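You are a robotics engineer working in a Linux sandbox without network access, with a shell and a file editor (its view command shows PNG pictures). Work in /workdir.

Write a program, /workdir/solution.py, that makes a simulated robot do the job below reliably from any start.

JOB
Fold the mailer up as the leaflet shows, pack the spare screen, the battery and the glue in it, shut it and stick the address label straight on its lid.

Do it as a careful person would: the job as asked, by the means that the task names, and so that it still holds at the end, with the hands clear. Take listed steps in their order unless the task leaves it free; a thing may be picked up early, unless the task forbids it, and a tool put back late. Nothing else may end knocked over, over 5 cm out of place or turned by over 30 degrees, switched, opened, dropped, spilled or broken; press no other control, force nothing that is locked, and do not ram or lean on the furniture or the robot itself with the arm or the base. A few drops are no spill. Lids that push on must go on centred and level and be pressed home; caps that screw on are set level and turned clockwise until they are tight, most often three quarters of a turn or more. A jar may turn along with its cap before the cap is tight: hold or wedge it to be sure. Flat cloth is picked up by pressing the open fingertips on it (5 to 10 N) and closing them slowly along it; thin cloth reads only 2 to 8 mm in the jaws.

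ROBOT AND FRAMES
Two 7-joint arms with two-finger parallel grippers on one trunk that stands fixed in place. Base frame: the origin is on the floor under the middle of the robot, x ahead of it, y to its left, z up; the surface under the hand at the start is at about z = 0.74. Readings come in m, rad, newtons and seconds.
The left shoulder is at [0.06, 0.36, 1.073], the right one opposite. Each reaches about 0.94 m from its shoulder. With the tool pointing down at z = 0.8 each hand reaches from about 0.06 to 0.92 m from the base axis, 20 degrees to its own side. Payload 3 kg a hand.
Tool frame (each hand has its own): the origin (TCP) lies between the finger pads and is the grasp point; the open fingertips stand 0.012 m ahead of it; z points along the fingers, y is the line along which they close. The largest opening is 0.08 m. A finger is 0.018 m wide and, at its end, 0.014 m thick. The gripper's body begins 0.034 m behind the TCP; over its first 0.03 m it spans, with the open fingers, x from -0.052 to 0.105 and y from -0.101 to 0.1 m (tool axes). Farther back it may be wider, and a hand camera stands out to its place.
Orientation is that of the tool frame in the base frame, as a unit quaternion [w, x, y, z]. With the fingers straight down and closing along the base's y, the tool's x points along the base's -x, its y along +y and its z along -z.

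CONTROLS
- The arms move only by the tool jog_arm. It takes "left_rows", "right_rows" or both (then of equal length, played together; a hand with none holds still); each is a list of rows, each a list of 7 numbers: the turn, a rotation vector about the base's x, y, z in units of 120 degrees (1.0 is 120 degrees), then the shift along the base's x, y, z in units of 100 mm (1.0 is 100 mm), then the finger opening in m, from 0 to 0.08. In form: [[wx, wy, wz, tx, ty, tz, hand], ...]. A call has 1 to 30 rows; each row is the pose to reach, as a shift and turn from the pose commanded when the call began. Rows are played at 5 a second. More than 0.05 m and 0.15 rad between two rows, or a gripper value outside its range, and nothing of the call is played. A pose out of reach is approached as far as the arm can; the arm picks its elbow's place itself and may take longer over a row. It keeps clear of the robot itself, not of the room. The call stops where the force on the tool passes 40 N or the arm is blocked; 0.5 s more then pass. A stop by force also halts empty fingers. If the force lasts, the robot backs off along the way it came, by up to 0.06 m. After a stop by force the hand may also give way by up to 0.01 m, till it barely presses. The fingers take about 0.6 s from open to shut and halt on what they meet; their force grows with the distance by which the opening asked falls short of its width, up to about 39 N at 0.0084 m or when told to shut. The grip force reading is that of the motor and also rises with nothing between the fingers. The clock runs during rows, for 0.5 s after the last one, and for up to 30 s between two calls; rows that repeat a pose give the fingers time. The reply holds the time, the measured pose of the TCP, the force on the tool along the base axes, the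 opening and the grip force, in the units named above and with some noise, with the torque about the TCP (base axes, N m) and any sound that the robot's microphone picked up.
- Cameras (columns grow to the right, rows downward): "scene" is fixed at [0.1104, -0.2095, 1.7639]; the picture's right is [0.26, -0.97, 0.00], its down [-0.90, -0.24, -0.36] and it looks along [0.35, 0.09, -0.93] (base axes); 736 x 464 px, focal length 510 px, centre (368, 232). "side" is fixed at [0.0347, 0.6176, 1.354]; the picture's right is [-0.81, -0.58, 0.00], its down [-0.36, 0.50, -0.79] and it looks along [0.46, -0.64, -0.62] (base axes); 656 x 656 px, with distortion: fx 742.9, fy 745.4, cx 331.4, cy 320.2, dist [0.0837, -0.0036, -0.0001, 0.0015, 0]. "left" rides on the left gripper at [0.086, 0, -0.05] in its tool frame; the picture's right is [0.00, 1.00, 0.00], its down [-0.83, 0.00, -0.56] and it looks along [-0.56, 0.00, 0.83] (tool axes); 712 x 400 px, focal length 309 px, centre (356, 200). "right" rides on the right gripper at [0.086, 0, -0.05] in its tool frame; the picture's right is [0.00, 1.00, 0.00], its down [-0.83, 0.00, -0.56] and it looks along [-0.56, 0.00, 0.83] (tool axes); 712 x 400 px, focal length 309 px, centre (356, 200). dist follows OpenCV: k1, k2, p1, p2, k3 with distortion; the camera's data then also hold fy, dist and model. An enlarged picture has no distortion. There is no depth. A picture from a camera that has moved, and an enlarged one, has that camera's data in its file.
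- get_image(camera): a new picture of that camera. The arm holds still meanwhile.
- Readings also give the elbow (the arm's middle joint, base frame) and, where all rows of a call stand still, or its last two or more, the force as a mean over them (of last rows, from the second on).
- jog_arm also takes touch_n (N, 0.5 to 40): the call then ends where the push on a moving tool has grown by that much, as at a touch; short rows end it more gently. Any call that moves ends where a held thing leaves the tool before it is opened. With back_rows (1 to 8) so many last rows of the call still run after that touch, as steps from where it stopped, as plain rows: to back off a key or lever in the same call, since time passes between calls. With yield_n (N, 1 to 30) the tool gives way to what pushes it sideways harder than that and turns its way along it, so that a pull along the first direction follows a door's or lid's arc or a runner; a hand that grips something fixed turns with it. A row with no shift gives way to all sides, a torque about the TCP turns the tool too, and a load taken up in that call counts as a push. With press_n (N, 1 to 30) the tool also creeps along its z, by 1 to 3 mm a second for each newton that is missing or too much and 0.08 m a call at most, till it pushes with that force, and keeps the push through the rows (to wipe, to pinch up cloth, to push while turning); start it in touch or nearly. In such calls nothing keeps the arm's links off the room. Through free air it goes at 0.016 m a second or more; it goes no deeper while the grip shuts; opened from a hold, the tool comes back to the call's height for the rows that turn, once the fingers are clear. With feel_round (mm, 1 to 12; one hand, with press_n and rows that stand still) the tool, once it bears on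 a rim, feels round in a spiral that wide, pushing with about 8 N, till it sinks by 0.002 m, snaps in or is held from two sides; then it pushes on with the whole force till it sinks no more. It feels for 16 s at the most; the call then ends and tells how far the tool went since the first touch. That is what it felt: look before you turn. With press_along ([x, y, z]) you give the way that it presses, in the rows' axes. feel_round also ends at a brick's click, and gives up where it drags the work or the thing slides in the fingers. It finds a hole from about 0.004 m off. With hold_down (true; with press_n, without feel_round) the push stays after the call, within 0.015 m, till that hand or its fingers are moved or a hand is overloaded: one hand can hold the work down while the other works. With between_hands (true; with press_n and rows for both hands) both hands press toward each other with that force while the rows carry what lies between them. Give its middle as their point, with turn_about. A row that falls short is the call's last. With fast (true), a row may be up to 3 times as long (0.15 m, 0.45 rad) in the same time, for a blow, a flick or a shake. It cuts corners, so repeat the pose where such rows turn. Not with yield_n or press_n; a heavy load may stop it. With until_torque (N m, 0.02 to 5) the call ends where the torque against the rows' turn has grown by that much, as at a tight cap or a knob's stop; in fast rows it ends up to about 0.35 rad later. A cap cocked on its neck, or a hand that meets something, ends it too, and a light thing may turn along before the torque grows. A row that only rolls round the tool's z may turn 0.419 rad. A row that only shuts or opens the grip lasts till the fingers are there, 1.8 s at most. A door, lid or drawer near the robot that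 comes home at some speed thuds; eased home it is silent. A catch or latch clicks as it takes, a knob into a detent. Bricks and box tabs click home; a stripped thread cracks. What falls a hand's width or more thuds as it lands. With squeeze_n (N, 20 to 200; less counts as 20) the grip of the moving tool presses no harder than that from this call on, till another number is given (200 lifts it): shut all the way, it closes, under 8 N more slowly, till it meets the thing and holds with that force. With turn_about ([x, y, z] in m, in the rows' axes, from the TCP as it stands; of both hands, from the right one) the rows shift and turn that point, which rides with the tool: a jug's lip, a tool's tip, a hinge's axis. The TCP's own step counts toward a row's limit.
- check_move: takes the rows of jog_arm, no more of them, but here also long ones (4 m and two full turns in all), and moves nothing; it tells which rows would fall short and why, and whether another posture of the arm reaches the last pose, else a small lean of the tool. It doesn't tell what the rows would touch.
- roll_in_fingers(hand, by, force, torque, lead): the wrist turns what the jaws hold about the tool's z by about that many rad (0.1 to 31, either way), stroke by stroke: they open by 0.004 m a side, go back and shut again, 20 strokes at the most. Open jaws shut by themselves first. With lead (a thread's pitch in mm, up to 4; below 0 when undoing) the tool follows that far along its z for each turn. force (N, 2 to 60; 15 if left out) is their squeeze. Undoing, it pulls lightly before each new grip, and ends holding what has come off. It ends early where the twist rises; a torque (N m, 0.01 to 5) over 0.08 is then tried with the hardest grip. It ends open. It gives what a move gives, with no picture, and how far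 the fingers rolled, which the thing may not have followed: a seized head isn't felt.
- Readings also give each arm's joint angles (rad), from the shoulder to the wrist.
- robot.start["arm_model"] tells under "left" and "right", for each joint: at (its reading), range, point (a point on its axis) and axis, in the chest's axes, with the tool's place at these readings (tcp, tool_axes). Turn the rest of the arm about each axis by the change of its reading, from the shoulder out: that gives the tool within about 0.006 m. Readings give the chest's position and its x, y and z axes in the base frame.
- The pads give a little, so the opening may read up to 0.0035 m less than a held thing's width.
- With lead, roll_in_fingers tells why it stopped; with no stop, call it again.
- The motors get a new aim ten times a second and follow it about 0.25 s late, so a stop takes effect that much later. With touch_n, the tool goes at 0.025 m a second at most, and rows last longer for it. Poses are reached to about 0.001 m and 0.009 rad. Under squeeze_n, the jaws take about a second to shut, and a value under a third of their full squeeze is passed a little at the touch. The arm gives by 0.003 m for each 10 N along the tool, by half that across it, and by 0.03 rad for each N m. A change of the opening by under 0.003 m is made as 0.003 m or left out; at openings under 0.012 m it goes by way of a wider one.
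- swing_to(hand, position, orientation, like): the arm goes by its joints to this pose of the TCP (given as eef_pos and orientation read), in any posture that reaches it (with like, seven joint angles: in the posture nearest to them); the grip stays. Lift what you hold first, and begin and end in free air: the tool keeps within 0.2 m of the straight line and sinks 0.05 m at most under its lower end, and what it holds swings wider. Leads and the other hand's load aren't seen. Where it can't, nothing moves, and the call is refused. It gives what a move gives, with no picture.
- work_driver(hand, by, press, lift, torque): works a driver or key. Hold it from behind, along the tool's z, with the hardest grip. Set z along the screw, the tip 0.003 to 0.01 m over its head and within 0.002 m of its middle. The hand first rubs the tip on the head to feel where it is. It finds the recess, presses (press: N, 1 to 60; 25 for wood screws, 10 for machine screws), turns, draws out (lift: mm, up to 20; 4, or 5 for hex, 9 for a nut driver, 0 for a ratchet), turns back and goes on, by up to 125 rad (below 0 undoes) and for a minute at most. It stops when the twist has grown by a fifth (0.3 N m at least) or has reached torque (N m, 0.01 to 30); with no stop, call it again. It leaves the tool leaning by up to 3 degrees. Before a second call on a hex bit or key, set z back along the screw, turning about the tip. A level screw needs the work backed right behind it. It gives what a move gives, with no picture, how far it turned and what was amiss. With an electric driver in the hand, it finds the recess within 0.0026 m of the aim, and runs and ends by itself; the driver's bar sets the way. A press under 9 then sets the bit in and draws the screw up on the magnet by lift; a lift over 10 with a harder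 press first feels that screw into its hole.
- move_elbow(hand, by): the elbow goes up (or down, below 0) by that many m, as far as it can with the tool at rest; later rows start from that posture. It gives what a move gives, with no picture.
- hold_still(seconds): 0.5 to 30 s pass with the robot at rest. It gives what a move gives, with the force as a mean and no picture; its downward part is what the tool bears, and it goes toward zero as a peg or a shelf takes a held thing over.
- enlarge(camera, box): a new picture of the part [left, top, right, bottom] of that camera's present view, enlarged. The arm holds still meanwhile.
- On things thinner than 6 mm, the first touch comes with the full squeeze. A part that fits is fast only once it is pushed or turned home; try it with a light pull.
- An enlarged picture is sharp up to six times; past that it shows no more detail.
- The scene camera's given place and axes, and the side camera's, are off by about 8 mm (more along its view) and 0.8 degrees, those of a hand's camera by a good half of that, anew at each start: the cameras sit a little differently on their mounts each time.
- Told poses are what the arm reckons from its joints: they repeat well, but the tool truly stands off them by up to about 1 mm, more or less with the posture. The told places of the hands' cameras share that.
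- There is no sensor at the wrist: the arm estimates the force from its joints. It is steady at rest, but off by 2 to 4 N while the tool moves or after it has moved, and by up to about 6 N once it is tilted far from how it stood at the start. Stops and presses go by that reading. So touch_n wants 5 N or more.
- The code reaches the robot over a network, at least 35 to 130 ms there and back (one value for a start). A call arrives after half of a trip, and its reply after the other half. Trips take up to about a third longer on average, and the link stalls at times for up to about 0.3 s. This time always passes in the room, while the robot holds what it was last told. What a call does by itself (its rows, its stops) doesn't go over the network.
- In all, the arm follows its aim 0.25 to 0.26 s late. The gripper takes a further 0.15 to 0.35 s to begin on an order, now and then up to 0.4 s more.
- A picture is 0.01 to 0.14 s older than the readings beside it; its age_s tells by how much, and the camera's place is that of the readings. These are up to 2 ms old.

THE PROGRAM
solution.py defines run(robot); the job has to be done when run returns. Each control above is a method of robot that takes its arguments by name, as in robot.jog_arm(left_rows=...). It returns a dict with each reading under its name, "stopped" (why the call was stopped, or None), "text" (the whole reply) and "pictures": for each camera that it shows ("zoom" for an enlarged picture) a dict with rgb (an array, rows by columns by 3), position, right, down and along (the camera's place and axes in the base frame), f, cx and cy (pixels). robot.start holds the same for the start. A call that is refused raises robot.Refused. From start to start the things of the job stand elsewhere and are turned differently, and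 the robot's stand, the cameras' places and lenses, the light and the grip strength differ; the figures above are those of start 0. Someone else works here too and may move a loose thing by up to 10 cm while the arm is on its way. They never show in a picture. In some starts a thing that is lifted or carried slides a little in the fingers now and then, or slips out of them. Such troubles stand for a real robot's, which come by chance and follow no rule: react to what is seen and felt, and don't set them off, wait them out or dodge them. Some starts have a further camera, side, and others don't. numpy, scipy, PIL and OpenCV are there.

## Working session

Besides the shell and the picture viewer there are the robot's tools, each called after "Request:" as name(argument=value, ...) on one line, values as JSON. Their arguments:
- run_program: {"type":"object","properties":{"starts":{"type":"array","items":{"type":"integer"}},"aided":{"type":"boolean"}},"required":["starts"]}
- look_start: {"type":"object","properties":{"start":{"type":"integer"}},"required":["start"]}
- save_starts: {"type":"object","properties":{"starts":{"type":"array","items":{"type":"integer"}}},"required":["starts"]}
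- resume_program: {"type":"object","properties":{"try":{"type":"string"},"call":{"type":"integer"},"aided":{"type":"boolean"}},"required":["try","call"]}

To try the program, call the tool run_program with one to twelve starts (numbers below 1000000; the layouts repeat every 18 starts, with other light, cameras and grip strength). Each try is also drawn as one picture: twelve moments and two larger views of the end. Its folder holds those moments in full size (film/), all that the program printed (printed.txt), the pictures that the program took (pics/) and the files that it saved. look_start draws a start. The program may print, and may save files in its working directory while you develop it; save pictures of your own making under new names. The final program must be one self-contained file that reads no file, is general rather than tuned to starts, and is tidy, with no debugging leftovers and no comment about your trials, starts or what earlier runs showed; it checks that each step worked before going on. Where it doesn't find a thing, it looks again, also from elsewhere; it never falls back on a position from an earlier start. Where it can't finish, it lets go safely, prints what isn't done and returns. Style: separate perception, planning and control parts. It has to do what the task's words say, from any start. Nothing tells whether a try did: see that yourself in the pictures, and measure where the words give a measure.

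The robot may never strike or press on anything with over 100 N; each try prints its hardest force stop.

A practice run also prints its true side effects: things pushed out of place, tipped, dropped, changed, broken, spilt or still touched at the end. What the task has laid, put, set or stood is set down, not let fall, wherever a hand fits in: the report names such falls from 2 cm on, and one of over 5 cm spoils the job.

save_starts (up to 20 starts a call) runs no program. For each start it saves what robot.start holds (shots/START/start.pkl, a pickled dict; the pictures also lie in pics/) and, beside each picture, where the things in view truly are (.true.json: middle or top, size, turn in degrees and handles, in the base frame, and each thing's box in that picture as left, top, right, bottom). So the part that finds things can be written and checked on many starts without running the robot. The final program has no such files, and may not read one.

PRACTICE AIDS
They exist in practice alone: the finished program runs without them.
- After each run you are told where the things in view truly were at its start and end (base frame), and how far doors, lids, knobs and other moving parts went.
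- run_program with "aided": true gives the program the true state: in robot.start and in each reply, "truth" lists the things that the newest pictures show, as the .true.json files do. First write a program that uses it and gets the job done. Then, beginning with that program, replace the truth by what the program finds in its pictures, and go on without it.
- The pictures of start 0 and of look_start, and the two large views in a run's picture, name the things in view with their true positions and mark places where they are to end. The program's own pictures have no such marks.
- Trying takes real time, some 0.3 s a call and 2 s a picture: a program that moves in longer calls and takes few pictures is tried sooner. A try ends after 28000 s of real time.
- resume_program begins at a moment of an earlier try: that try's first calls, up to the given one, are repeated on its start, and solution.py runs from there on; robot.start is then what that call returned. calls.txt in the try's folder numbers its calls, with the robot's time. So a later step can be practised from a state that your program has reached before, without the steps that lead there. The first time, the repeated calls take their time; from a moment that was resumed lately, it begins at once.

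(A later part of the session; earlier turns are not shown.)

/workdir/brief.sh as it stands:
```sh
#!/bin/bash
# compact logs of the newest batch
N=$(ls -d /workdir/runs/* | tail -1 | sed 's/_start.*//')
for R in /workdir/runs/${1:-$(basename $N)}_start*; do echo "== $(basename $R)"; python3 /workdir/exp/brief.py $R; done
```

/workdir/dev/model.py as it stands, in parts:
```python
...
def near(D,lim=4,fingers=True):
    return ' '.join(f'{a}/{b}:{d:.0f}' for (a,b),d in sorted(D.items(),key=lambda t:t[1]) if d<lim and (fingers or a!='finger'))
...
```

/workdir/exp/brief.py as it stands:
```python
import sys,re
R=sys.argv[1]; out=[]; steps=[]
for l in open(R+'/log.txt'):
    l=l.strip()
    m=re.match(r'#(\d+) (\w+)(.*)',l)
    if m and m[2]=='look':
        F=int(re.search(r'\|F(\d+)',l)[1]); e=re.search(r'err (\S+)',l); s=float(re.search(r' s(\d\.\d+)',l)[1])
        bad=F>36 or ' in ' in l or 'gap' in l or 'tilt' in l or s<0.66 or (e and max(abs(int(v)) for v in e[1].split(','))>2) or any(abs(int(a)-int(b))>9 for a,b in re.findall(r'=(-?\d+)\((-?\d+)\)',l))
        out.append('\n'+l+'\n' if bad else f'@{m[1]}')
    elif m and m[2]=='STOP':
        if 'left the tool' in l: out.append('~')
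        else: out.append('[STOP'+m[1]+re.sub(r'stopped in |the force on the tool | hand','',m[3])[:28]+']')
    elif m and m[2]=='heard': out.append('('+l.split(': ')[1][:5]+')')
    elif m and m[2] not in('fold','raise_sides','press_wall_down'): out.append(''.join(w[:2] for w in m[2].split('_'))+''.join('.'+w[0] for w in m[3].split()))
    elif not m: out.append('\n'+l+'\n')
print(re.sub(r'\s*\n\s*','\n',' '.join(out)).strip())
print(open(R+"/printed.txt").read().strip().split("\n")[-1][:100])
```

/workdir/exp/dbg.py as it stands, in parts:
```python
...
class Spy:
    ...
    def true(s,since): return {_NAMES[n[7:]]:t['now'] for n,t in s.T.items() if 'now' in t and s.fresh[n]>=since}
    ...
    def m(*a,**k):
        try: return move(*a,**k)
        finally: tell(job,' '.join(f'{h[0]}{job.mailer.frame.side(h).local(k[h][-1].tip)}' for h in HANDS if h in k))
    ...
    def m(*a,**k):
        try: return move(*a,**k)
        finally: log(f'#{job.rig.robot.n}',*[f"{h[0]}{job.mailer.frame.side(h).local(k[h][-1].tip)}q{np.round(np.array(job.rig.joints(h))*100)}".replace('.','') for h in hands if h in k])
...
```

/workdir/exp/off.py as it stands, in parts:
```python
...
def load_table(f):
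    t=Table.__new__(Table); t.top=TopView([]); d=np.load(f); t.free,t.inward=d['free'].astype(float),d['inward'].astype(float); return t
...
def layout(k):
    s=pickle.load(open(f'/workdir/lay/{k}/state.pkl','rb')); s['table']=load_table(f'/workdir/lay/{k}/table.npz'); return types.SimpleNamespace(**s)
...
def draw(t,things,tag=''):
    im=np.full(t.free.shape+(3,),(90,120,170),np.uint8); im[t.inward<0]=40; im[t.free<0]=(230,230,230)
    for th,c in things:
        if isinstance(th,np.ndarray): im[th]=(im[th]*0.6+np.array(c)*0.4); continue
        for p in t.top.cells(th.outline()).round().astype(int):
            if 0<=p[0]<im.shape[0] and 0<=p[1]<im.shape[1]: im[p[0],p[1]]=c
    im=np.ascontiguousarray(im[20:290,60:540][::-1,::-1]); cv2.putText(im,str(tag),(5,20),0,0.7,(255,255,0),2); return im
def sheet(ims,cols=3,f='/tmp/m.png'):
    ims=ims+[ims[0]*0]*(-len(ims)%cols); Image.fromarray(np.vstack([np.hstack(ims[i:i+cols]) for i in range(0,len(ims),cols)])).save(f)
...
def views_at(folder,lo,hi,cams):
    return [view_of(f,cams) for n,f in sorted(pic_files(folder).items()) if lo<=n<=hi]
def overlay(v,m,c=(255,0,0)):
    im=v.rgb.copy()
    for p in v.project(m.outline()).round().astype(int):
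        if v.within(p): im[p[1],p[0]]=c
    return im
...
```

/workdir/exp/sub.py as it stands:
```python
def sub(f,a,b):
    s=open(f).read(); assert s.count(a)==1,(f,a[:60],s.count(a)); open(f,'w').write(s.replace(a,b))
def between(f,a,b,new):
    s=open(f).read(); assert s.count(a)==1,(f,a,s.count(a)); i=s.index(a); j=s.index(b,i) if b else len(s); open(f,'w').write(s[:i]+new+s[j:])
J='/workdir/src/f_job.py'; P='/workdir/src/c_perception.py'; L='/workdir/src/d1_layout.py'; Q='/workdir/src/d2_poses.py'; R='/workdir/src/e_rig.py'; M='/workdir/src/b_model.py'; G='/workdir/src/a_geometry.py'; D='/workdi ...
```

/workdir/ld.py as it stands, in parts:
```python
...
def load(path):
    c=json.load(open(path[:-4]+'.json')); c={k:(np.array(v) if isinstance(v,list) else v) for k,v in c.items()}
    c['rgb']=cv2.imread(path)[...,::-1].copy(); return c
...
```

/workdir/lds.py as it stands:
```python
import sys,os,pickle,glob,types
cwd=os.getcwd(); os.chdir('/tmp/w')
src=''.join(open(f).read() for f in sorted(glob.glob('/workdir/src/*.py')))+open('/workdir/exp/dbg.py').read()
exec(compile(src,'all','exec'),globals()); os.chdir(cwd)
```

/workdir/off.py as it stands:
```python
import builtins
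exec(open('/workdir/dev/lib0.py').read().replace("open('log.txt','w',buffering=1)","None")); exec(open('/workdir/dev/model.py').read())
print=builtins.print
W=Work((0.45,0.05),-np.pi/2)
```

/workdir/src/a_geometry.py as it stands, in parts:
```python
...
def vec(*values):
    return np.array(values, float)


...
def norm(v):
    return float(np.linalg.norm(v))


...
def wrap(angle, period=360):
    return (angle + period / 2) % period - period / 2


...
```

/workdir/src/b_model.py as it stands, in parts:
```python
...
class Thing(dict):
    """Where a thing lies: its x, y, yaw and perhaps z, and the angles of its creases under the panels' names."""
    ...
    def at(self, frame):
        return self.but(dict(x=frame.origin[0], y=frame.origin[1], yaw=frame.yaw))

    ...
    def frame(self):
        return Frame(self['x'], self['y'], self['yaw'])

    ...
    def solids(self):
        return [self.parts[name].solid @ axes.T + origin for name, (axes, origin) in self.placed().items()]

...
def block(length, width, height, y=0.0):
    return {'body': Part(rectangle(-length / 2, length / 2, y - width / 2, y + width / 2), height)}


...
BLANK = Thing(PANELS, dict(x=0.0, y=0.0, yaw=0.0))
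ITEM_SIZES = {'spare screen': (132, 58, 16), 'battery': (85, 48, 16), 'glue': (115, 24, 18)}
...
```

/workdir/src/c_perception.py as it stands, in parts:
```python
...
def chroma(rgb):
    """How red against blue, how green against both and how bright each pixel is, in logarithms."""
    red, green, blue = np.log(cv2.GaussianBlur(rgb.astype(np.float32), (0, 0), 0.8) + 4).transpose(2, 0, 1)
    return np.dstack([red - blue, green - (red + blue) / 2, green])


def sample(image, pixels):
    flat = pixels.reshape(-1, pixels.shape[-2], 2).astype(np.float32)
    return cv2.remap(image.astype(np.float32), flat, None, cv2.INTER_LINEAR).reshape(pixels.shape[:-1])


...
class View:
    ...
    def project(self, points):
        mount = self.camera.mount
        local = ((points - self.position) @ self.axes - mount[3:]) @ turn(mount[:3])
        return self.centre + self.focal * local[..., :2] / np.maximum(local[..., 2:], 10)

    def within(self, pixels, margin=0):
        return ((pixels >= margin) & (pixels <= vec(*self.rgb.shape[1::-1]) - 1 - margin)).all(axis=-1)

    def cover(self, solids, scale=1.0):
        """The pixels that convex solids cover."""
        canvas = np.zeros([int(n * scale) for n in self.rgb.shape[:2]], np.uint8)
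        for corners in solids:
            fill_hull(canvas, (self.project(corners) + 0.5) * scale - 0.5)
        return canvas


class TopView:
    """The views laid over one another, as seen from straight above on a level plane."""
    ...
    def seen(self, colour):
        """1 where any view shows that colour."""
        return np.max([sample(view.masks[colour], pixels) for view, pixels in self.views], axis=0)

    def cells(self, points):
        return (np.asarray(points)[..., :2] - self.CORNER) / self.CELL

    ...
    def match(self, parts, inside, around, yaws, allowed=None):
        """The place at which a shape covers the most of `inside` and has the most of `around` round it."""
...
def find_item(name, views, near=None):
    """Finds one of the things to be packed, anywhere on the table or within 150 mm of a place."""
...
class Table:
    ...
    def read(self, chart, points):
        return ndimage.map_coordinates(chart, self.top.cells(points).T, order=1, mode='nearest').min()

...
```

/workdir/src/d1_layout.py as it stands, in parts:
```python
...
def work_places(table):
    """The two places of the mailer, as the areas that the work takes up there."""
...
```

Request:
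run_program(starts=[10,29,30,32], aided=true)

```text
start 10: the program ran to its end; ended at 622 s after 325 calls; force stops 0; side effects: none; picture: runs/168_start10/film.png
truly, at the start (base frame, m): mailer middle [0.455, 0.001, 0.741], turned -151.0 degrees; spare screen middle [0.39, 0.249, 0.748], turned -26.0 degrees; mailer inside top [0.457, -0.002, 0.743], turned -151.0 degrees; battery middle [0.448, 0.439, 0.748], turned 153.0 degrees; glue middle [0.692, 0.268, 0.749], turned -177.0 degrees; address label middle [0.389, -0.336, 0.815], turned -65.0 degrees; mailer leaflet middle [0.84, -0.047, 0.873], turned -86.0 degrees; mailer left lid wing middle [0.621, -0.092, 0.741], turned to 0.0 degrees (shut 90.0, open 0.0); mailer left front ear middle [0.51, 0.123, 0.741], turned to -0.0 degrees (shut 90.0, open 0.0); mailer tuck flap middle [0.569, -0.207, 0.741], turned to -0.0 degrees (shut 90.0, open 0.0); mailer lid middle [0.533, -0.14, 0.741], turned to -0.0 degrees (shut 90.0, open 0.0); mailer left back ear middle [0.587, -0.018, 0.741], turned to 0.0 degrees (shut 90.0, open 0.0); mailer back wall middle [0.495, -0.07, 0.741], turned to -0.0 degrees (shut 90.0, open 0.0); mailer front wall middle [0.416, 0.073, 0.741], turned to 0.0 degrees (shut 90.0, open 0.0); mailer left inner wall middle [0.624, 0.093, 0.741], turned to -0.0 degrees (shut 90.0, open 0.0); mailer left outer wall middle [0.562, 0.059, 0.741], turned to -0.0 degrees (shut 90.0, open 0.0)
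truly, at the end (base frame, m): mailer middle [0.424, 0.191, 0.741], turned -90.0 degrees; spare screen middle [0.379, 0.64, 0.748], turned 0.0 degrees; mailer inside top [0.428, 0.191, 0.743], turned -90.0 degrees; battery middle [0.559, 0.56, 0.748], turned 180.0 degrees; glue middle [0.761, 0.281, 0.749], turned 90.0 degrees; address label middle [0.389, -0.336, 0.815], turned -65.0 degrees; mailer tuck flap middle [0.499, 0.19, 0.928], turned to 10.9 degrees (shut 90.0, open 0.0); mailer left lid wing middle [0.494, 0.291, 0.851], turned to 0.1 degrees (shut 90.0, open 0.0); mailer lid middle [0.493, 0.19, 0.852], turned to 4.0 degrees (shut 90.0, open 0.0); mailer right lid wing middle [0.493, 0.09, 0.851], turned to 0.1 degrees (shut 90.0, open 0.0); mailer left back ear middle [0.459, 0.276, 0.776], turned to 88.5 degrees (shut 90.0, open 0.0); label feeder middle [0.426, -0.319, 0.777], turned -65.0 degrees; mailer back wall middle [0.48, 0.19, 0.773], turned to 77.7 degrees (shut 90.0, open 0.0); mailer left front ear middle [0.362, 0.294, 0.772], turned to -31.6 degrees (shut 90.0, open 0.0); mailer front wall middle [0.373, 0.191, 0.774], turned to 86.7 degrees (shut 90.0, open 0.0); mailer left outer wall middle [0.424, 0.312, 0.742], turned to 0.1 degrees (shut 90.0, open 0.0)
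truly, parts that move: mailer left lid wing turns from 90 (shut) to 0 (open) degrees: 0 at the start, 0 to 0.2 on the way, 0.1 at the end; mailer left front ear turns from 90 (shut) to 0 (open) degrees: -0 at the start, -57 to 0.4 on the way, -31.6 at the end; mailer tuck flap turns from 90 (shut) to 0 (open) degrees: -0 at the start, -0.1 to 33 on the way, 10.9 at the end; mailer lid turns from 90 (shut) to 0 (open) degrees: -0 at the start, -0 to 12.5 on the way, 4 at the end; mailer left back ear turns from 90 (shut) to 0 (open) degrees: 0 at the start, -42.3 to 151.5 on the way, 88.5 at the end; mailer back wall turns from 90 (shut) to 0 (open) degrees: -0 at the start, -0 to 151.6 on the way, 77.7 at the end; mailer front wall turns from 90 (shut) to 0 (open) degrees: 0 at the start, 0 to 149.2 on the way, 86.7 at the end; mailer left inner wall turns from 90 (shut) to 0 (open) degrees: -0 at the start, -0 to 0.6 on the way, 0.4 at the end
Drawing back, as a move was cut short: out of reach
Drawing back, as a move was cut short: out of reach
Drawing back, as a move was cut short: out of reach
Drawing back, as a move was cut short: out of reach
Giving up, as 4 tries to turn the left front ear in have failed
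Not done: turn the left front ear in, turn the right back ear in, turn the right front ear in, lock the side walls, fold the tuck flap, fold the left wing, fold the right wing, pack the spare screen, pack the battery, pack the glue, shut the lid, stick the label on

start 29: the program ran to its end; ended at 1322 s after 611 calls; force stops 0; side effects: none; picture: runs/168_start29/film.png
truly, at the start (base frame, m): mailer middle [0.534, 0.073, 0.741], turned -117.0 degrees; spare screen middle [0.478, 0.383, 0.748], turned -152.0 degrees; mailer inside top [0.537, 0.071, 0.743], turned -117.0 degrees; battery middle [0.749, 0.369, 0.748], turned -127.0 degrees; glue middle [0.65, 0.398, 0.749], turned -78.0 degrees; address label middle [0.608, -0.403, 0.815], turned -68.0 degrees; mailer right back ear middle [0.558, -0.058, 0.741], turned to 0.0 degrees (shut 90.0, open 0.0); mailer left inner wall middle [0.62, 0.245, 0.741], turned to -0.0 degrees (shut 90.0, open 0.0); mailer right lid wing middle [0.633, -0.089, 0.741], turned to 0.0 degrees (shut 90.0, open 0.0); mailer right inner wall middle [0.448, -0.098, 0.741], turned to -0.0 degrees (shut 90.0, open 0.0); mailer left wall top middle [0.604, 0.213, 0.741], turned to -0.0 degrees (shut 90.0, open 0.0); mailer right wall top middle [0.464, -0.067, 0.741], turned to -0.0 degrees (shut 90.0, open 0.0); mailer right outer wall middle [0.48, -0.035, 0.741], turned to -0.0 degrees (shut 90.0, open 0.0); mailer left front ear middle [0.51, 0.204, 0.741], turned to -0.0 degrees (shut 90.0, open 0.0); mailer left outer wall middle [0.588, 0.181, 0.741], turned to -0.0 degrees (shut 90.0, open 0.0); mailer back wall middle [0.607, 0.036, 0.741], turned to -0.0 degrees (shut 90.0, open 0.0)
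truly, at the end (base frame, m): mailer middle [0.492, 0.031, 0.741], turned -89.0 degrees; spare screen middle [0.493, 0.031, 0.751], turned -89.0 degrees; mailer inside top [0.496, 0.031, 0.743], turned -89.0 degrees; battery middle [0.494, 0.031, 0.767], turned -89.0 degrees; glue middle [0.495, 0.029, 0.784], turned -88.0 degrees; address label middle [0.491, 0.03, 0.806], turned -90.0 degrees; mailer left wall top middle [0.491, 0.116, 0.807], turned to 89.8 degrees (shut 90.0, open 0.0); mailer left outer wall middle [0.491, 0.12, 0.774], turned to 89.6 degrees (shut 90.0, open 0.0); mailer left front ear middle [0.463, 0.116, 0.773], turned to 89.4 degrees (shut 90.0, open 0.0); mailer left lid wing middle [0.493, 0.105, 0.781], turned to 97.3 degrees (shut 90.0, open 0.0); mailer left inner wall middle [0.491, 0.113, 0.775], turned to 89.6 degrees (shut 90.0, open 0.0); mailer left back ear middle [0.518, 0.117, 0.772], turned to 89.4 degrees (shut 90.0, open 0.0); mailer right wall top middle [0.494, -0.054, 0.806], turned to 90.7 degrees (shut 90.0, open 0.0); mailer lid middle [0.493, 0.031, 0.804], turned to 91.5 degrees (shut 90.0, open 0.0); mailer right outer wall middle [0.494, -0.057, 0.774], turned to 89.6 degrees (shut 90.0, open 0.0); mailer right front ear middle [0.466, -0.054, 0.773], turned to 89.4 degrees (shut 90.0, open 0.0)
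truly, parts that move: mailer right back ear turns from 90 (shut) to 0 (open) degrees: 0 at the start, -29.5 to 149.1 on the way, 89.4 at the end; mailer left inner wall turns from 90 (shut) to 0 (open) degrees: -0 at the start, -0 to 139.9 on the way, 89.6 at the end; mailer right lid wing turns from 90 (shut) to 0 (open) degrees: 0 at the start, 0 to 160.4 on the way, 95.1 at the end; mailer right inner wall turns from 90 (shut) to 0 (open) degrees: -0 at the start, -0 to 139.8 on the way, 88.6 at the end; mailer left wall top turns from 90 (shut) to 0 (open) degrees: -0 at the start, -0.5 to 92.8 on the way, 89.8 at the end; mailer right wall top turns from 90 (shut) to 0 (open) degrees: -0 at the start, -0.7 to 93.1 on the way, 90.7 at the end; mailer right outer wall turns from 90 (shut) to 0 (open) degrees: -0 at the start, -0.1 to 90.5 on the way, 89.6 at the end; mailer left front ear turns from 90 (shut) to 0 (open) degrees: -0 at the start, -54.3 to 150.9 on the way, 89.4 at the end
The mailer is folded, packed, shut and labelled.

start 30: the program ran to its end; ended at 1295 s after 613 calls; force stops 0; side effects: none; picture: runs/168_start30/film.png
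truly, at the start (base frame, m): mailer middle [0.465, -0.097, 0.741], turned -114.0 degrees; spare screen middle [0.432, 0.198, 0.748], turned 148.0 degrees; mailer inside top [0.469, -0.098, 0.743], turned -114.0 degrees; battery middle [0.435, 0.335, 0.748], turned 138.0 degrees; glue middle [0.598, 0.205, 0.749], turned 23.0 degrees; address label middle [0.615, -0.414, 0.815], turned -86.0 degrees; mailer right lid wing middle [0.571, -0.254, 0.741], turned to 0.0 degrees (shut 90.0, open 0.0); mailer right back ear middle [0.495, -0.226, 0.741], turned to 0.0 degrees (shut 90.0, open 0.0); mailer lid middle [0.613, -0.162, 0.741], turned to -0.0 degrees (shut 90.0, open 0.0); mailer back wall middle [0.54, -0.13, 0.741], turned to -0.0 degrees (shut 90.0, open 0.0); mailer tuck flap middle [0.682, -0.193, 0.741], turned to -0.0 degrees (shut 90.0, open 0.0); label feeder middle [0.655, -0.411, 0.777], turned -86.0 degrees; mailer right outer wall middle [0.416, -0.207, 0.741], turned to -0.0 degrees (shut 90.0, open 0.0); mailer right wall top middle [0.402, -0.24, 0.741], turned to -0.0 degrees (shut 90.0, open 0.0); mailer left lid wing middle [0.653, -0.07, 0.741], turned to 0.0 degrees (shut 90.0, open 0.0); mailer right inner wall middle [0.387, -0.272, 0.741], turned to -0.0 degrees (shut 90.0, open 0.0)
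truly, at the end (base frame, m): mailer middle [0.457, 0.018, 0.741], turned -90.0 degrees; spare screen middle [0.458, 0.022, 0.751], turned 91.0 degrees; mailer inside top [0.461, 0.018, 0.743], turned -90.0 degrees; battery middle [0.46, 0.018, 0.767], turned 90.0 degrees; glue middle [0.46, 0.018, 0.784], turned 91.0 degrees; address label middle [0.456, 0.019, 0.806], turned -90.0 degrees; mailer left wall top middle [0.457, 0.103, 0.807], turned to 87.5 degrees (shut 90.0, open 0.0); mailer right wall top middle [0.458, -0.068, 0.806], turned to 90.9 degrees (shut 90.0, open 0.0); mailer left outer wall middle [0.457, 0.106, 0.774], turned to 89.6 degrees (shut 90.0, open 0.0); mailer left lid wing middle [0.459, 0.093, 0.781], turned to 94.3 degrees (shut 90.0, open 0.0); mailer left inner wall middle [0.457, 0.099, 0.775], turned to 91.9 degrees (shut 90.0, open 0.0); mailer left front ear middle [0.429, 0.103, 0.773], turned to 89.4 degrees (shut 90.0, open 0.0); mailer left back ear middle [0.483, 0.103, 0.772], turned to 89.4 degrees (shut 90.0, open 0.0); mailer right outer wall middle [0.458, -0.071, 0.774], turned to 89.6 degrees (shut 90.0, open 0.0); mailer right lid wing middle [0.46, -0.057, 0.781], turned to 94.5 degrees (shut 90.0, open 0.0); mailer right front ear middle [0.43, -0.068, 0.773], turned to 89.4 degrees (shut 90.0, open 0.0)
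truly, parts that move: mailer right lid wing turns from 90 (shut) to 0 (open) degrees: 0 at the start, 0 to 159.5 on the way, 94.5 at the end; mailer right back ear turns from 90 (shut) to 0 (open) degrees: 0 at the start, -32 to 148.3 on the way, 89.4 at the end; mailer lid turns from 90 (shut) to 0 (open) degrees: -0 at the start, -103.8 to 91.5 on the way, 91.5 at the end; mailer back wall turns from 90 (shut) to 0 (open) degrees: -0 at the start, -0 to 149.2 on the way, 91.2 at the end; mailer tuck flap turns from 90 (shut) to 0 (open) degrees: -0 at the start, -0.1 to 116.4 on the way, 88.1 at the end; mailer right outer wall turns from 90 (shut) to 0 (open) degrees: -0 at the start, -0.1 to 90.5 on the way, 89.6 at the end; mailer right wall top turns from 90 (shut) to 0 (open) degrees: -0 at the start, -1 to 93 on the way, 90.9 at the end; mailer left lid wing turns from 90 (shut) to 0 (open) degrees: 0 at the start, 0 to 158.7 on the way, 94.3 at the end
The mailer is folded, packed, shut and labelled.

start 32: the program ran to its end; ended at 1250 s after 563 calls; force stops 0; side effects: none; picture: runs/168_start32/film.png
truly, at the start (base frame, m): mailer middle [0.449, 0.106, 0.741], turned -86.0 degrees; spare screen middle [0.583, 0.398, 0.748], turned -55.0 degrees; mailer inside top [0.453, 0.106, 0.743], turned -86.0 degrees; battery middle [0.48, 0.523, 0.748], turned -6.0 degrees; glue middle [0.7, 0.265, 0.749], turned -145.0 degrees; address label middle [0.588, -0.326, 0.815], turned -82.0 degrees; mailer right inner wall middle [0.463, -0.086, 0.741], turned to -0.0 degrees (shut 90.0, open 0.0); mailer left inner wall middle [0.435, 0.297, 0.741], turned to -0.0 degrees (shut 90.0, open 0.0); mailer right back ear middle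 [0.536, 0.006, 0.741], turned to 0.0 degrees (shut 90.0, open 0.0); mailer right wall top middle [0.46, -0.051, 0.741], turned to -0.0 degrees (shut 90.0, open 0.0); mailer left wall top middle [0.437, 0.262, 0.741], turned to -0.0 degrees (shut 90.0, open 0.0); mailer right lid wing middle [0.616, 0.017, 0.741], turned to 0.0 degrees (shut 90.0, open 0.0); mailer right outer wall middle [0.457, -0.015, 0.741], turned to -0.0 degrees (shut 90.0, open 0.0); mailer left back ear middle [0.521, 0.218, 0.741], turned to 0.0 degrees (shut 90.0, open 0.0); mailer left outer wall middle [0.44, 0.226, 0.741], turned to -0.0 degrees (shut 90.0, open 0.0); mailer left lid wing middle [0.602, 0.218, 0.741], turned to 0.0 degrees (shut 90.0, open 0.0)
truly, at the end (base frame, m): mailer middle [0.482, 0.04, 0.741], turned -91.0 degrees; spare screen middle [0.483, 0.044, 0.751], turned -90.0 degrees; mailer inside top [0.486, 0.04, 0.743], turned -91.0 degrees; battery middle [0.485, 0.042, 0.767], turned -90.0 degrees; glue middle [0.484, 0.041, 0.784], turned -90.0 degrees; address label middle [0.483, 0.044, 0.806], turned -92.0 degrees; mailer left wall top middle [0.483, 0.126, 0.807], turned to 89.5 degrees (shut 90.0, open 0.0); mailer left lid wing middle [0.485, 0.116, 0.781], turned to 94.3 degrees (shut 90.0, open 0.0); mailer left outer wall middle [0.483, 0.129, 0.774], turned to 89.6 degrees (shut 90.0, open 0.0); mailer left front ear middle [0.455, 0.126, 0.773], turned to 89.4 degrees (shut 90.0, open 0.0); mailer left inner wall middle [0.483, 0.122, 0.775], turned to 89.9 degrees (shut 90.0, open 0.0); mailer left back ear middle [0.51, 0.125, 0.772], turned to 89.4 degrees (shut 90.0, open 0.0); mailer right wall top middle [0.482, -0.045, 0.807], turned to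 90.3 degrees (shut 90.0, open 0.0); label feeder middle [0.628, -0.32, 0.777], turned -82.0 degrees; mailer lid middle [0.483, 0.04, 0.805], turned to 91.5 degrees (shut 90.0, open 0.0); mailer right outer wall middle [0.482, -0.048, 0.774], turned to 89.6 degrees (shut 90.0, open 0.0)
truly, parts that move: mailer right inner wall turns from 90 (shut) to 0 (open) degrees: -0 at the start, -0 to 140.2 on the way, 89 at the end; mailer left inner wall turns from 90 (shut) to 0 (open) degrees: -0 at the start, -0 to 140.2 on the way, 89.9 at the end; mailer right back ear turns from 90 (shut) to 0 (open) degrees: 0 at the start, -38.6 to 145.5 on the way, 89.4 at the end; mailer right wall top turns from 90 (shut) to 0 (open) degrees: -0 at the start, -1.2 to 92.4 on the way, 90.3 at the end; mailer left wall top turns from 90 (shut) to 0 (open) degrees: -0 at the start, -0.5 to 92.3 on the way, 89.5 at the end; mailer right lid wing turns from 90 (shut) to 0 (open) degrees: 0 at the start, 0 to 160.9 on the way, 96.1 at the end; mailer right outer wall turns from 90 (shut) to 0 (open) degrees: -0 at the start, -0.1 to 90.5 on the way, 89.6 at the end; mailer left back ear turns from 90 (shut) to 0 (open) degrees: 0 at the start, -38.6 to 151.4 on the way, 89.4 at the end
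The mailer is folded, packed, shut and labelled.
```

```bash
cd /workdir; ./brief.sh
```

```text
== 168_start10
survey [ 2. -1. -0.] [ 0.  0. -0.] [  9. -24. -84.] [2. 2. 1.] [ 4. -4. -0.] places (490, 20, 19) (420, 190, 22)
seas.b
located #11 battery moved 250 err [-0. -0. -0.]
sedo.b seas.g sedo.g seas.s.s sedo.s.s @72 cabyco @97 cabyco @118 cabyco @151 crfr @167 crtu @183 foba @203 fofr
#222 look 488,19,-2 s0.94 err 3,-1,0 F=95(89) Lfe=-19(-15) Rfe=-16(-15) |F27
cabytu @242 fobaea.l @262 fofrea.l
#265 ['left hand out of reach, approached as far as the arm can: row 11 (row 11: joint 4 at its end (1 is at the shoulder); short by 0.015 m and 0.087 rad)']
wi @277 fofrea.l
#280 ['left hand out of reach, approached as far as the arm can: row 11 (row 11: joint 4 at its end (1 is at the shoulder); short by 0.015 m and 0.087 rad)']
wi @292 fofrea.l
#295 ['left hand out of reach, approached as far as the arm can: row 11 (row 11: joint 4 at its end (1 is at the shoulder); short by 0.015 m and 0.087 rad)']
wi @307 fofrea.l
#310 ['left hand out of reach, approached as far as the arm can: row 11 (row 11: joint 4 at its end (1 is at the shoulder); short by 0.015 m and 0.087 rad)']
wi @322 wi
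Not done: turn the left front ear in, turn the right back ear in, turn the right front ear in, lock 
== 168_start29
survey [0. 1. 1.] [1. 3. 0.] [1. 2. 0.] [ 1.  3. -0.] [ 2. -1. -0.] places (590, -30, 24) (470, 20, 71)
seas.g
located #13 glue moved 1 err [0. 4. 0.]
sedo.g seas.s.s
located #30 spare screen moved 2 err [ 4. -0.  0.]
sedo.s.s @51 cabyco @85 cabyco @110 cabyco @127 crfr @143 crtu @159 foba @179 fofr @198 cabytu @214 fobaea.l @234 fofrea.l @250 fobaea.r @270 fofrea.r @286 stfr @300 stba @316 crli @336 losi prliho.r (click)
rim 88/91
prliho.l (click)
rim 89/90
@403 fotu @423 fowi.l
#441 look 490,30,-88 s0.93 err 2,2,-0 LID=-66(-64) Lwing=101(98) Rbe=96(89) |F22 in 0.00,0.00,0.00
fowi.r
#458 look 491,30,-88 s0.92 err 2,2,0 LID=-66(-64) Rbe=96(89) Rwing=98(95) |F20 in 0.00,0.00,0.00
pa.s.s
located #462 spare screen moved 2 err [-4.  1.  0.]
located #464 spare screen moved 1 err [-4.  2.  1.]
#484 look 493,31,-89 s0.77 err 2,2,0 Rbe=96(89) |F5 in 0.66,0.00,0.07
pa.b
located #490 battery moved 1 err [4. 2. 0.]
#510 look 492,31,-89 s0.77 err 2,2,0 Rbe=96(89) |F5 in 0.16,0.58,0.09
pa.g
located #516 glue moved 1 err [1. 4. 0.]
#536 look 492,31,-89 s0.77 err 2,2,0 Rbe=96(89) |F5 in 0.13,0.11,0.75
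shli @559 stla pela
laid [-3.  4.] 0.8
laid [ 0. -0.] -0.4
@611
laid [ 1. -1.] 0.1
The mailer is folded, packed, shut and labelled.
== 168_start30
survey [ 1. -0. -0.] [ 2.  0. -0.] [ 7. -4.  0.] [2. 1. 0.] [ 1. -1. -0.] places (530, -100, 9) (440, 20, 19)
seas.b sedo.b seas.g sedo.g seas.s.s sedo.s.s @68 cabyco @101 cabyco @124 cabyco @140 crfr @156 crtu @172 foba @192 fofr
#211 look 529,-104,1 s0.93 err 1,-0,-0 F=90(89) Lfe=-2(-15) Rfe=-6(-15) |F22 gap(29, 'l7/blade#202') lim(0.05, 'lq7#195')
cabytu
#228 look 445,20,-90 s0.94 err 0,-0,-0 Lfe=-2(-15) |F4
fobaea.l @248 fofrea.l @264 fobaea.r @284 fofrea.r @300 stfr @314 stba @330 crli @350 losi prliho.r (click)
rim 88/92
prliho.l (click)
rim 89/90
@405 fotu @425 fowi.l
#443 look 455,18,-89 s0.93 err 1,-0,-0 LID=-67(-64) Lwing=96(94) |F18 in 0.00,0.00,0.00
fowi.r
#460 look 456,17,-89 s0.92 err 1,0,0 LID=-66(-64) Rwing=98(95) |F22 in 0.00,0.00,0.00
pa.s.s
#486 look 458,17,-90 s0.76 err 2,-1,0  |F4 in 0.68,0.00,0.07
pa.b
#512 look 458,17,-89 s0.77 err 3,-1,1  |F4 in 0.15,0.58,0.10
pa.g
#538 look 458,17,-89 s0.76 err 3,-1,1  |F3 in 0.12,0.13,0.78
shli @561 stla pela
laid [1. 4.] 0.6
laid [-1.  0.] 0.2
@613
laid [-2. -2.] -0.9
The mailer is folded, packed, shut and labelled.
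== 168_start32
survey [ 1. -1.  0.] [3. 1. 1.] [ 2.  0. -0.] [ 2.  0. -0.] [ 1. -3. -0.] places (590, 10, 23) (460, 40, 21)
seas.s.s sedo.s.s seas.g
located #30 glue moved 13 err [-8. -6. -0.]
sedo.g @51 cabyco @94 crfr @110 crtu @126 foba @146 fofr @165 cabytu @181 fobaea.l @201 fofrea.l @217 fobaea.r @237 fofrea.r @253 stfr @267 stba @283 crli @303 losi prliho.r ~ (click)
rim 88/92
prliho.l (click)
rim 90/90
@359 fotu @379 fowi.l ~
#398 look 480,40,-89 s0.93 err 2,-0,-0 LID=-65(-64) Lbe=94(89) Lwing=98(95) |F19 in 0.00,0.00,0.00
fowi.r
#415 look 481,38,-90 s0.92 err 2,-1,0 LID=-65(-64) Lbe=94(89) Rwing=100(96) |F20 in 0.00,0.00,0.00
pa.s.s
#441 look 481,38,-90 s0.75 err 2,-1,0 Lbe=94(89) |F3 in 0.66,0.00,0.07
pa.b
#467 look 482,38,-90 s0.75 err 3,-1,-0 Lbe=94(89) |F3 in 0.17,0.59,0.08
pa.g
#493 look 481,38,-90 s0.75 err 2,-1,-0 Lbe=94(89) |F3 in 0.13,0.14,0.73
shli @516 stla pela
laid [-2.  2.] -0.5
@563
laid [-3.  1.] -1.3
The mailer is folded, packed, shut and labelled.
```

```bash
cd /workdir; ls lay; cat exp/plans.py | head -40; cat > /tmp/t5.py <<'EOT'
exec(open('/workdir/exp/off.py').read())
for k,F in ((10,'168_start10'),(11,'168_start29'),(12,'168_start30'),(14,'168_start32')):
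    st=pickle.load(open(f'/workdir/runs/{F}/state7.pkl','rb')); os.makedirs(f'/workdir/lay/{k}',exist_ok=True)
    if not os.path.exists(f'/workdir/lay/{k}/state.pkl'):
        os.system(f'cp /workdir/runs/{F}/table.npz /workdir/lay/{k}/'); pickle.dump(dict(mailer=st['mailer'],items=st['items'],label=st['label']),open(f'/workdir/lay/{k}/state.pkl','wb'))
ims=[]
for k in (10,12,16):
    s=layout(k); c,q_=work_places(s.table); print(k,c['x'],c['y'],q_['x'],q_['y'])
    ims.append(draw(s.table,[(q_,(255,0,0)),(BLANK.at(q_.frame),(255,255,0)),(c,(0,255,0))],k))
t=load_table('/workdir/runs/168_start10/table.npz'); c,q_=work_places(t); ims.append(draw(t,[(q_,(255,0,0)),(BLANK.at(q_.frame),(255,255,0)),(c,(0,255,0))],'168'))
sheet(ims,2)
EOT
python3 /tmp/t5.py
```

```text
0
1
12
13
2
3
4
5
6
7
8
9
exec(open('/workdir/exp/off.py').read())
ims=[]
for k in [int(a) for a in sys.argv[1:]] or layouts():
    L=layout(k); t=L.table; c,sq=work_places(t); busy=[c,sq]
    for start, place in ((L.mailer,c),(L.mailer.but(c),sq)):
        shape = start if place is c else Thing(area((-230, 230, -70, 110)), start)
        busy += map(shape.at, plan_route(shape, place, t))
    I=dict(L.items); chart=t.distance_from(busy)
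    for _ in range(5):
        w=[n for n,i in I.items() if t.read(chart,i.outline())<12]
        if not w: break
        n=max(w,key=lambda n:I[n]['y']); I[n]=plan_parking(I[n],STOWAGE[n].offset,[v for j,v in I.items() if j!=n],busy,t)
    m=L.mailer; out=[]
    for _ in range(7):
        if offset_from(m,c)<12: break
        r=plan_route(m,c,t)
        try: g,rr=plan_corner_grip(r,t) or plan_shove(m,c,t); n=len(rr); r=rr if len(g)==1 else r
        except Trouble: out.append('NONE'); break
        P={h:[corner_pose(f,*g[h]) for f in r[:n]] for h in g}
        out.append(f"{'SHOVE' if len(g)==1 else ''}{n}/{len(r)} room{min(hand_room(t,p) for h in g for p in P[h]):.0f} reach{min(reach_margin(h,p) for h in g for p in P[h]):.0f} sup{min(t.support([p.tip]) for h in g for p in P[h]):.0f}"); m=m.at(r[n-1])
    print(k,(c['x'],c['y']),'room',round(t.room(c.outline())),'sup',round(t.support([c.frame.point((-195,0,0))])),(sq['x'],sq['y']),w,out)
    ims.append(draw(t,[(chart<0,(255,0,0)),(L.mailer,(255,200,100)),*[(i,(0,255,0)) for i in I.values()]],k)[::3,::3] if 0 else cv2.resize(draw(t,[(chart<0,(255,0,0)),(L.mailer,(255,200,100)),*[(i,(0,255,0)) for i in I.values()]],k),None,fx=.66,fy=.66,interpolation=cv2.INTER_AREA))
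sheet(ims,4)
10 490 20 420 190
12 530 -80 430 20Traceback (most recent call last):
  File "/tmp/t5.py", line 8, in <module>
    s=layout(k); c,q_=work_places(s.table); print(k,c['x'],c['y'],q_['x'],q_['y'])
  File "<string>", line 20, in layout
FileNotFoundError: [Errno 2] No such file or directory: '/workdir/lay/16/state.pkl'
```

View /tmp/m.png

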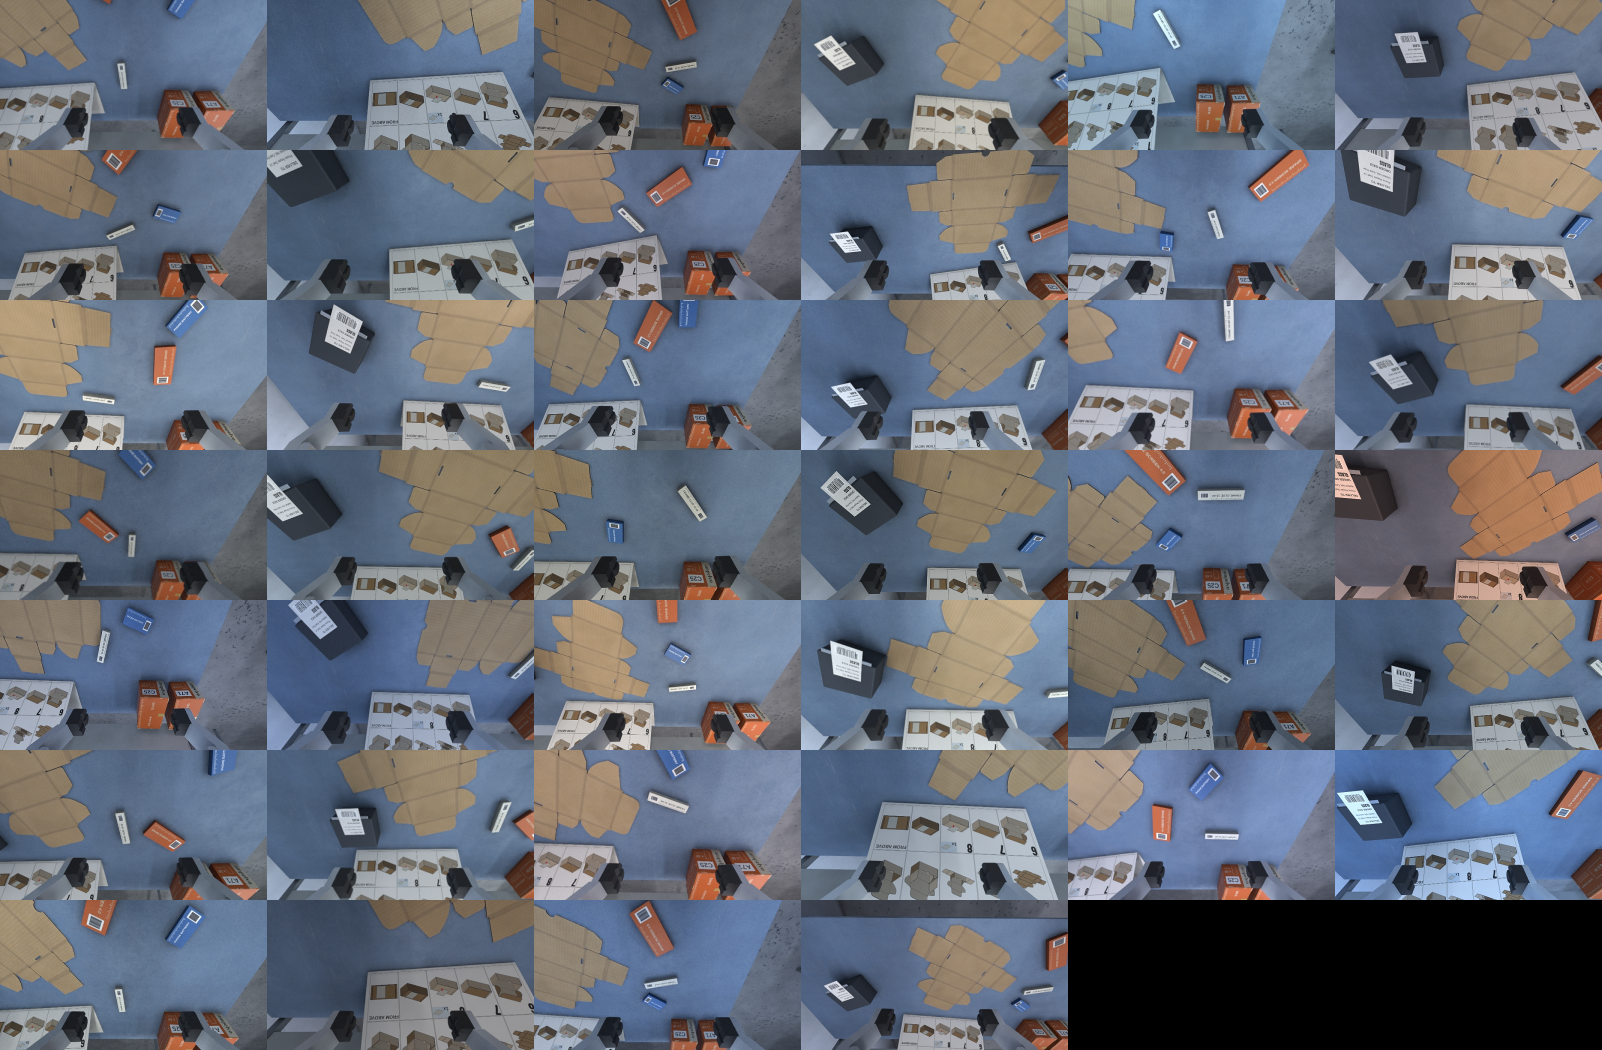

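```bash
cd /workdir; sed -i 's/for k in (10,12,16):/for k in (12,):/' /tmp/t5.py; python3 /tmp/t5.py && python3 - <<'EOT'
from PIL import Image
a=Image.open('/tmp/m.png'); b=Image.open('/workdir/runs/168_start10/pics/000_scene.png').convert('RGB')
o=Image.new('RGB',(max(a.width,b.width),a.height+b.height)); o.paste(a,(0,0)); o.paste(b,(0,a.height)); o.save('/tmp/m.png')
EOT
```

```text
12 530 -80 430 20
```

View /tmp/m.png

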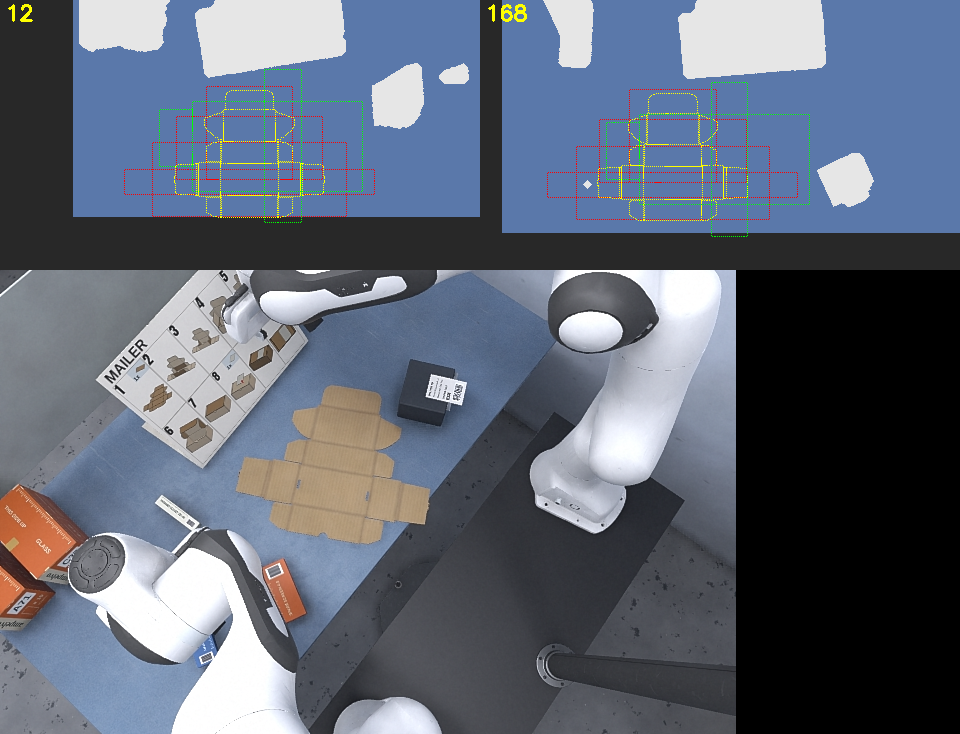

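```bash
cd /workdir; cat > /tmp/t6.py <<'EOT'
exec(open('/workdir/exp/off.py').read())
np.set_printoptions(precision=2,suppress=True)
F='/workdir/runs/168_start10'; st=pickle.load(open(F+'/state7.pkl','rb')); V=views_at(F,1,7,st['cameras']); ims=[]
b=Thing(block(85,48,16),dict(x=448,y=439,yaw=153))
for v in V:
    m=v.cover(b.solids())>0; c=chroma(v.rgb)-v.camera.table_colour
    print(m.sum(),v.camera.table_colour, m.sum() and (np.percentile(c[m][:,0],[10,30,50]),np.median(v.rgb[m],axis=0),v.masks['blue'][m].mean(),v.masks['ground'][m].mean(),v.masks['blue'].mean()))
    if m.sum():
        k=np.zeros_like(v.rgb); k[v.masks['ground']]=(0,0,160); k[v.masks['blue']]=(0,200,255); ims+=[overlay(v,st['items']['battery']),k]
sheet(ims,2)
EOT
python3 /tmp/t6.py
```

```text
1647 [-0.36 -0.02  5.27] (array([-0.3 , -0.28, -0.22]), array([131., 186., 252.]), np.float64(0.5482695810564663), np.float64(0.19914996964177292), np.float64(0.0031882022471910114))
0 [-0.32 -0.02  4.91] 0
0 [-0.36 -0.02  5.27] 0
751 [-0.32 -0.02  4.91] (array([-0.63, -0.41, -0.31]), array([ 96., 135., 189.]), np.float64(0.7230359520639148), np.float64(0.21438082556591212), np.float64(0.0019452247191011237))
```

```bash
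cd /workdir; cat >> /tmp/t6.py <<'EOT'
top=TopView(V,16); own,tb=top.seen('blue'),top.seen('ground'); c=top.cells(vec(448,439,0)).astype(int)
crop=lambda a: cv2.resize((a[c[0]-30:c[0]+30,c[1]-30:c[1]+30]*255).astype(np.uint8),None,fx=4,fy=4,interpolation=0)
L=[crop(own),crop(tb)]+[crop(sample(v.masks['blue'],p)) for v,p in top.views if v.cover(b.solids()).any()]
Z=[]
for v in V:
    p=v.project(vec(448,439,8)).astype(int)
    if v.within(p): Z.append(cv2.resize(np.pad(overlay(v,st['items']['battery']),((60,60),(60,60),(0,0)))[p[1]:p[1]+120,p[0]:p[0]+120],None,fx=2,fy=2))
sheet([np.dstack([a]*3) for a in L]+Z,6); print(find_item('battery',V))
EOT
python3 /tmp/t6.py | tail -1
```

```text
{'x': np.float64(457.0840862059062), 'y': np.float64(414.77297747741136), 'yaw': np.float64(69.44001790815916)}
```

View /tmp/m.png

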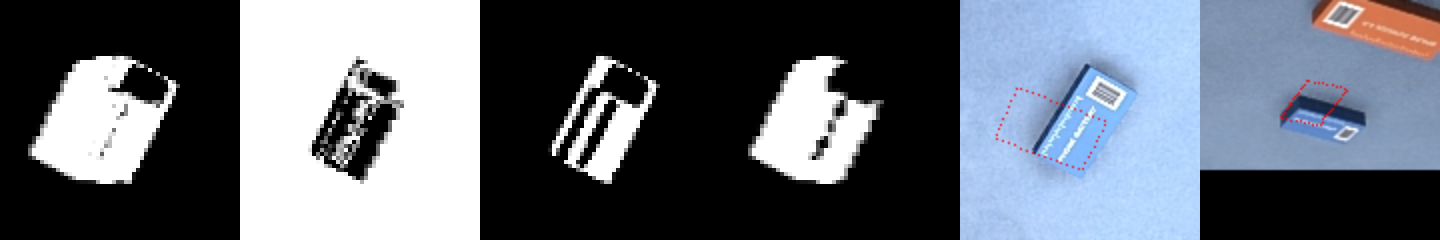

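```bash
cd /workdir; cat > exp/surveys.py <<'EOT'
exec(open('/workdir/exp/off.py').read())
np.set_printoptions(precision=0,suppress=True)
def truth(k):
    T={}
    for s in os.listdir('/workdir/shots'):
        if int(s)%18==k%18:
            for f in glob.glob(f'/workdir/shots/{s}/pics/000_*.true.json'):
                for t in json.load(open(f))['things']: T[t['name']]=t
    return T
done=set(); E=[]
for F in sorted(glob.glob('/workdir/runs/*_start*'))[::-1]:
    k=int(F.split('start')[1])
    if not os.path.exists(F+'/state7.pkl') or k in done: continue
    try: st=pickle.load(open(F+'/state7.pkl','rb')); V=views_at(F,1,7,st['cameras'])
    except Exception as e: continue
    done.add(k); T=truth(k); out=[]
    for n in ITEM_SIZES:
        it=find_item(n,V); t=T[n]; e=vec(99,99,99) if it is None else vec(it['x']-t['centre'][0]*1000,it['y']-t['centre'][1]*1000,wrap(it['yaw']-t['yaw'],180)); E.append(e)
        if abs(e).max()>4: out.append(f'{n[0]}{e}')
    if out: print(os.path.basename(F),*out)
np.set_printoptions(precision=1); print(len(done),np.percentile(abs(np.array(E)),[50,90,100],axis=0))
EOT
python3 exp/surveys.py; python3 - <<'EOT'
exec(open('/workdir/exp/sub.py').read())
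between(P,"    own, table = top.seen(colour), top.seen('ground')","    score, item = top.match(block",'''    other = np.maximum(top.seen('card'), ndimage.grey_opening(top.seen('ground'), size=5))
    own = top.seen(colour) * (1 - other)
    allowed = None if near is None else np.linalg.norm(top.points[..., :2] - near[:2], axis=2) < 150
''')
EOT
python3 exp/surveys.py; python3 exp/items.py | tail -22
```

```text
168_start30 b[ 7. -3.  0.]
168_start10 b[  9. -24. -84.]
161_start7 s[-1.  4.  0.] g[1. 4. 0.]
158_start2 g[4. 6. 0.]
16 [[ 1.4  1.2  0.3]
 [ 3.1  3.2  0.6]
 [ 9.1 24.2 83.6]]
161_start7 s[-1.  4.  0.] g[1. 4. 0.]
158_start2 g[4. 6. 0.]
16 [[1.3 1.2 0.3]
 [2.8 2.8 0.6]
 [4.3 6.1 0.9]]
148_start2 30b[ 5.  2. -0.]
148_start5 11b[ 1. -3.  0.] 13b[ 1. -3. -0.]
148_start8
148_start9
158_start0 47s[ 2. -2. -0.]
158_start1
158_start2 28b[4. 2. 0.] 30b[5. 2. 0.] 537g[-4. -3.  0.] 539g[-4. -3.  0.]
158_start8
161_start10 11b[  7.  11. -28.] 15b[  6.  11. -28.]
161_start3 510b[ 7. -0. -0.] 512b[ 5. -0. -1.]
161_start4 11b[ 1. -3.  0.] 13b[ 3. -3. -0.] 45g[ 3.  2. -0.] 47g[ 3.  2. -0.]
161_start6
161_start7 11b[ 4. -4.  0.] 13b[ 5. -4.  0.] 28s[-2. -5.  0.] 30s[-1. -5.  0.] 45g[-5. -3. -0.] 47g[-6. -3. -0.]
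161_start8
168_start10 11b[19. 17. 83.] 15b[20. 16. 84.]
168_start29 28s[-1. -3.  0.] 30s[ 1. -4. -0.] 488b[ 0. -2.  1.] 490b[ 1. -2.  0.]
168_start30 11b[ 8. -0.  0.] 13b[ 8. -0.  0.]
168_start32 30g[-12.   1.  -0.]
186 [[1.  0.5 0.1]
 [4.  2.4 0.5]
 [6.8 4.5 1.4]]
```

```bash
cd /workdir; cat > /tmp/t7.py <<'EOT'
exec(open('/workdir/exp/off.py').read())
F='/workdir/runs/168_start32'; st=pickle.load(open(F+'/state7.pkl','rb')); v=views_at(F,30,30,st['cameras'])[0]; ref=st['items']['glue']
it=find_item('glue',[v],ref.frame.origin)
k=np.zeros_like(v.rgb); k[v.masks['ground']]=(0,0,160); k[v.masks['pale']]=255
sheet([cv2.resize(a[:,230:480],None,fx=1.5,fy=1.5) for a in (overlay(v,it),overlay(v,ref),k)],3)
EOT
python3 /tmp/t7.py
```

```text
(no output)
```

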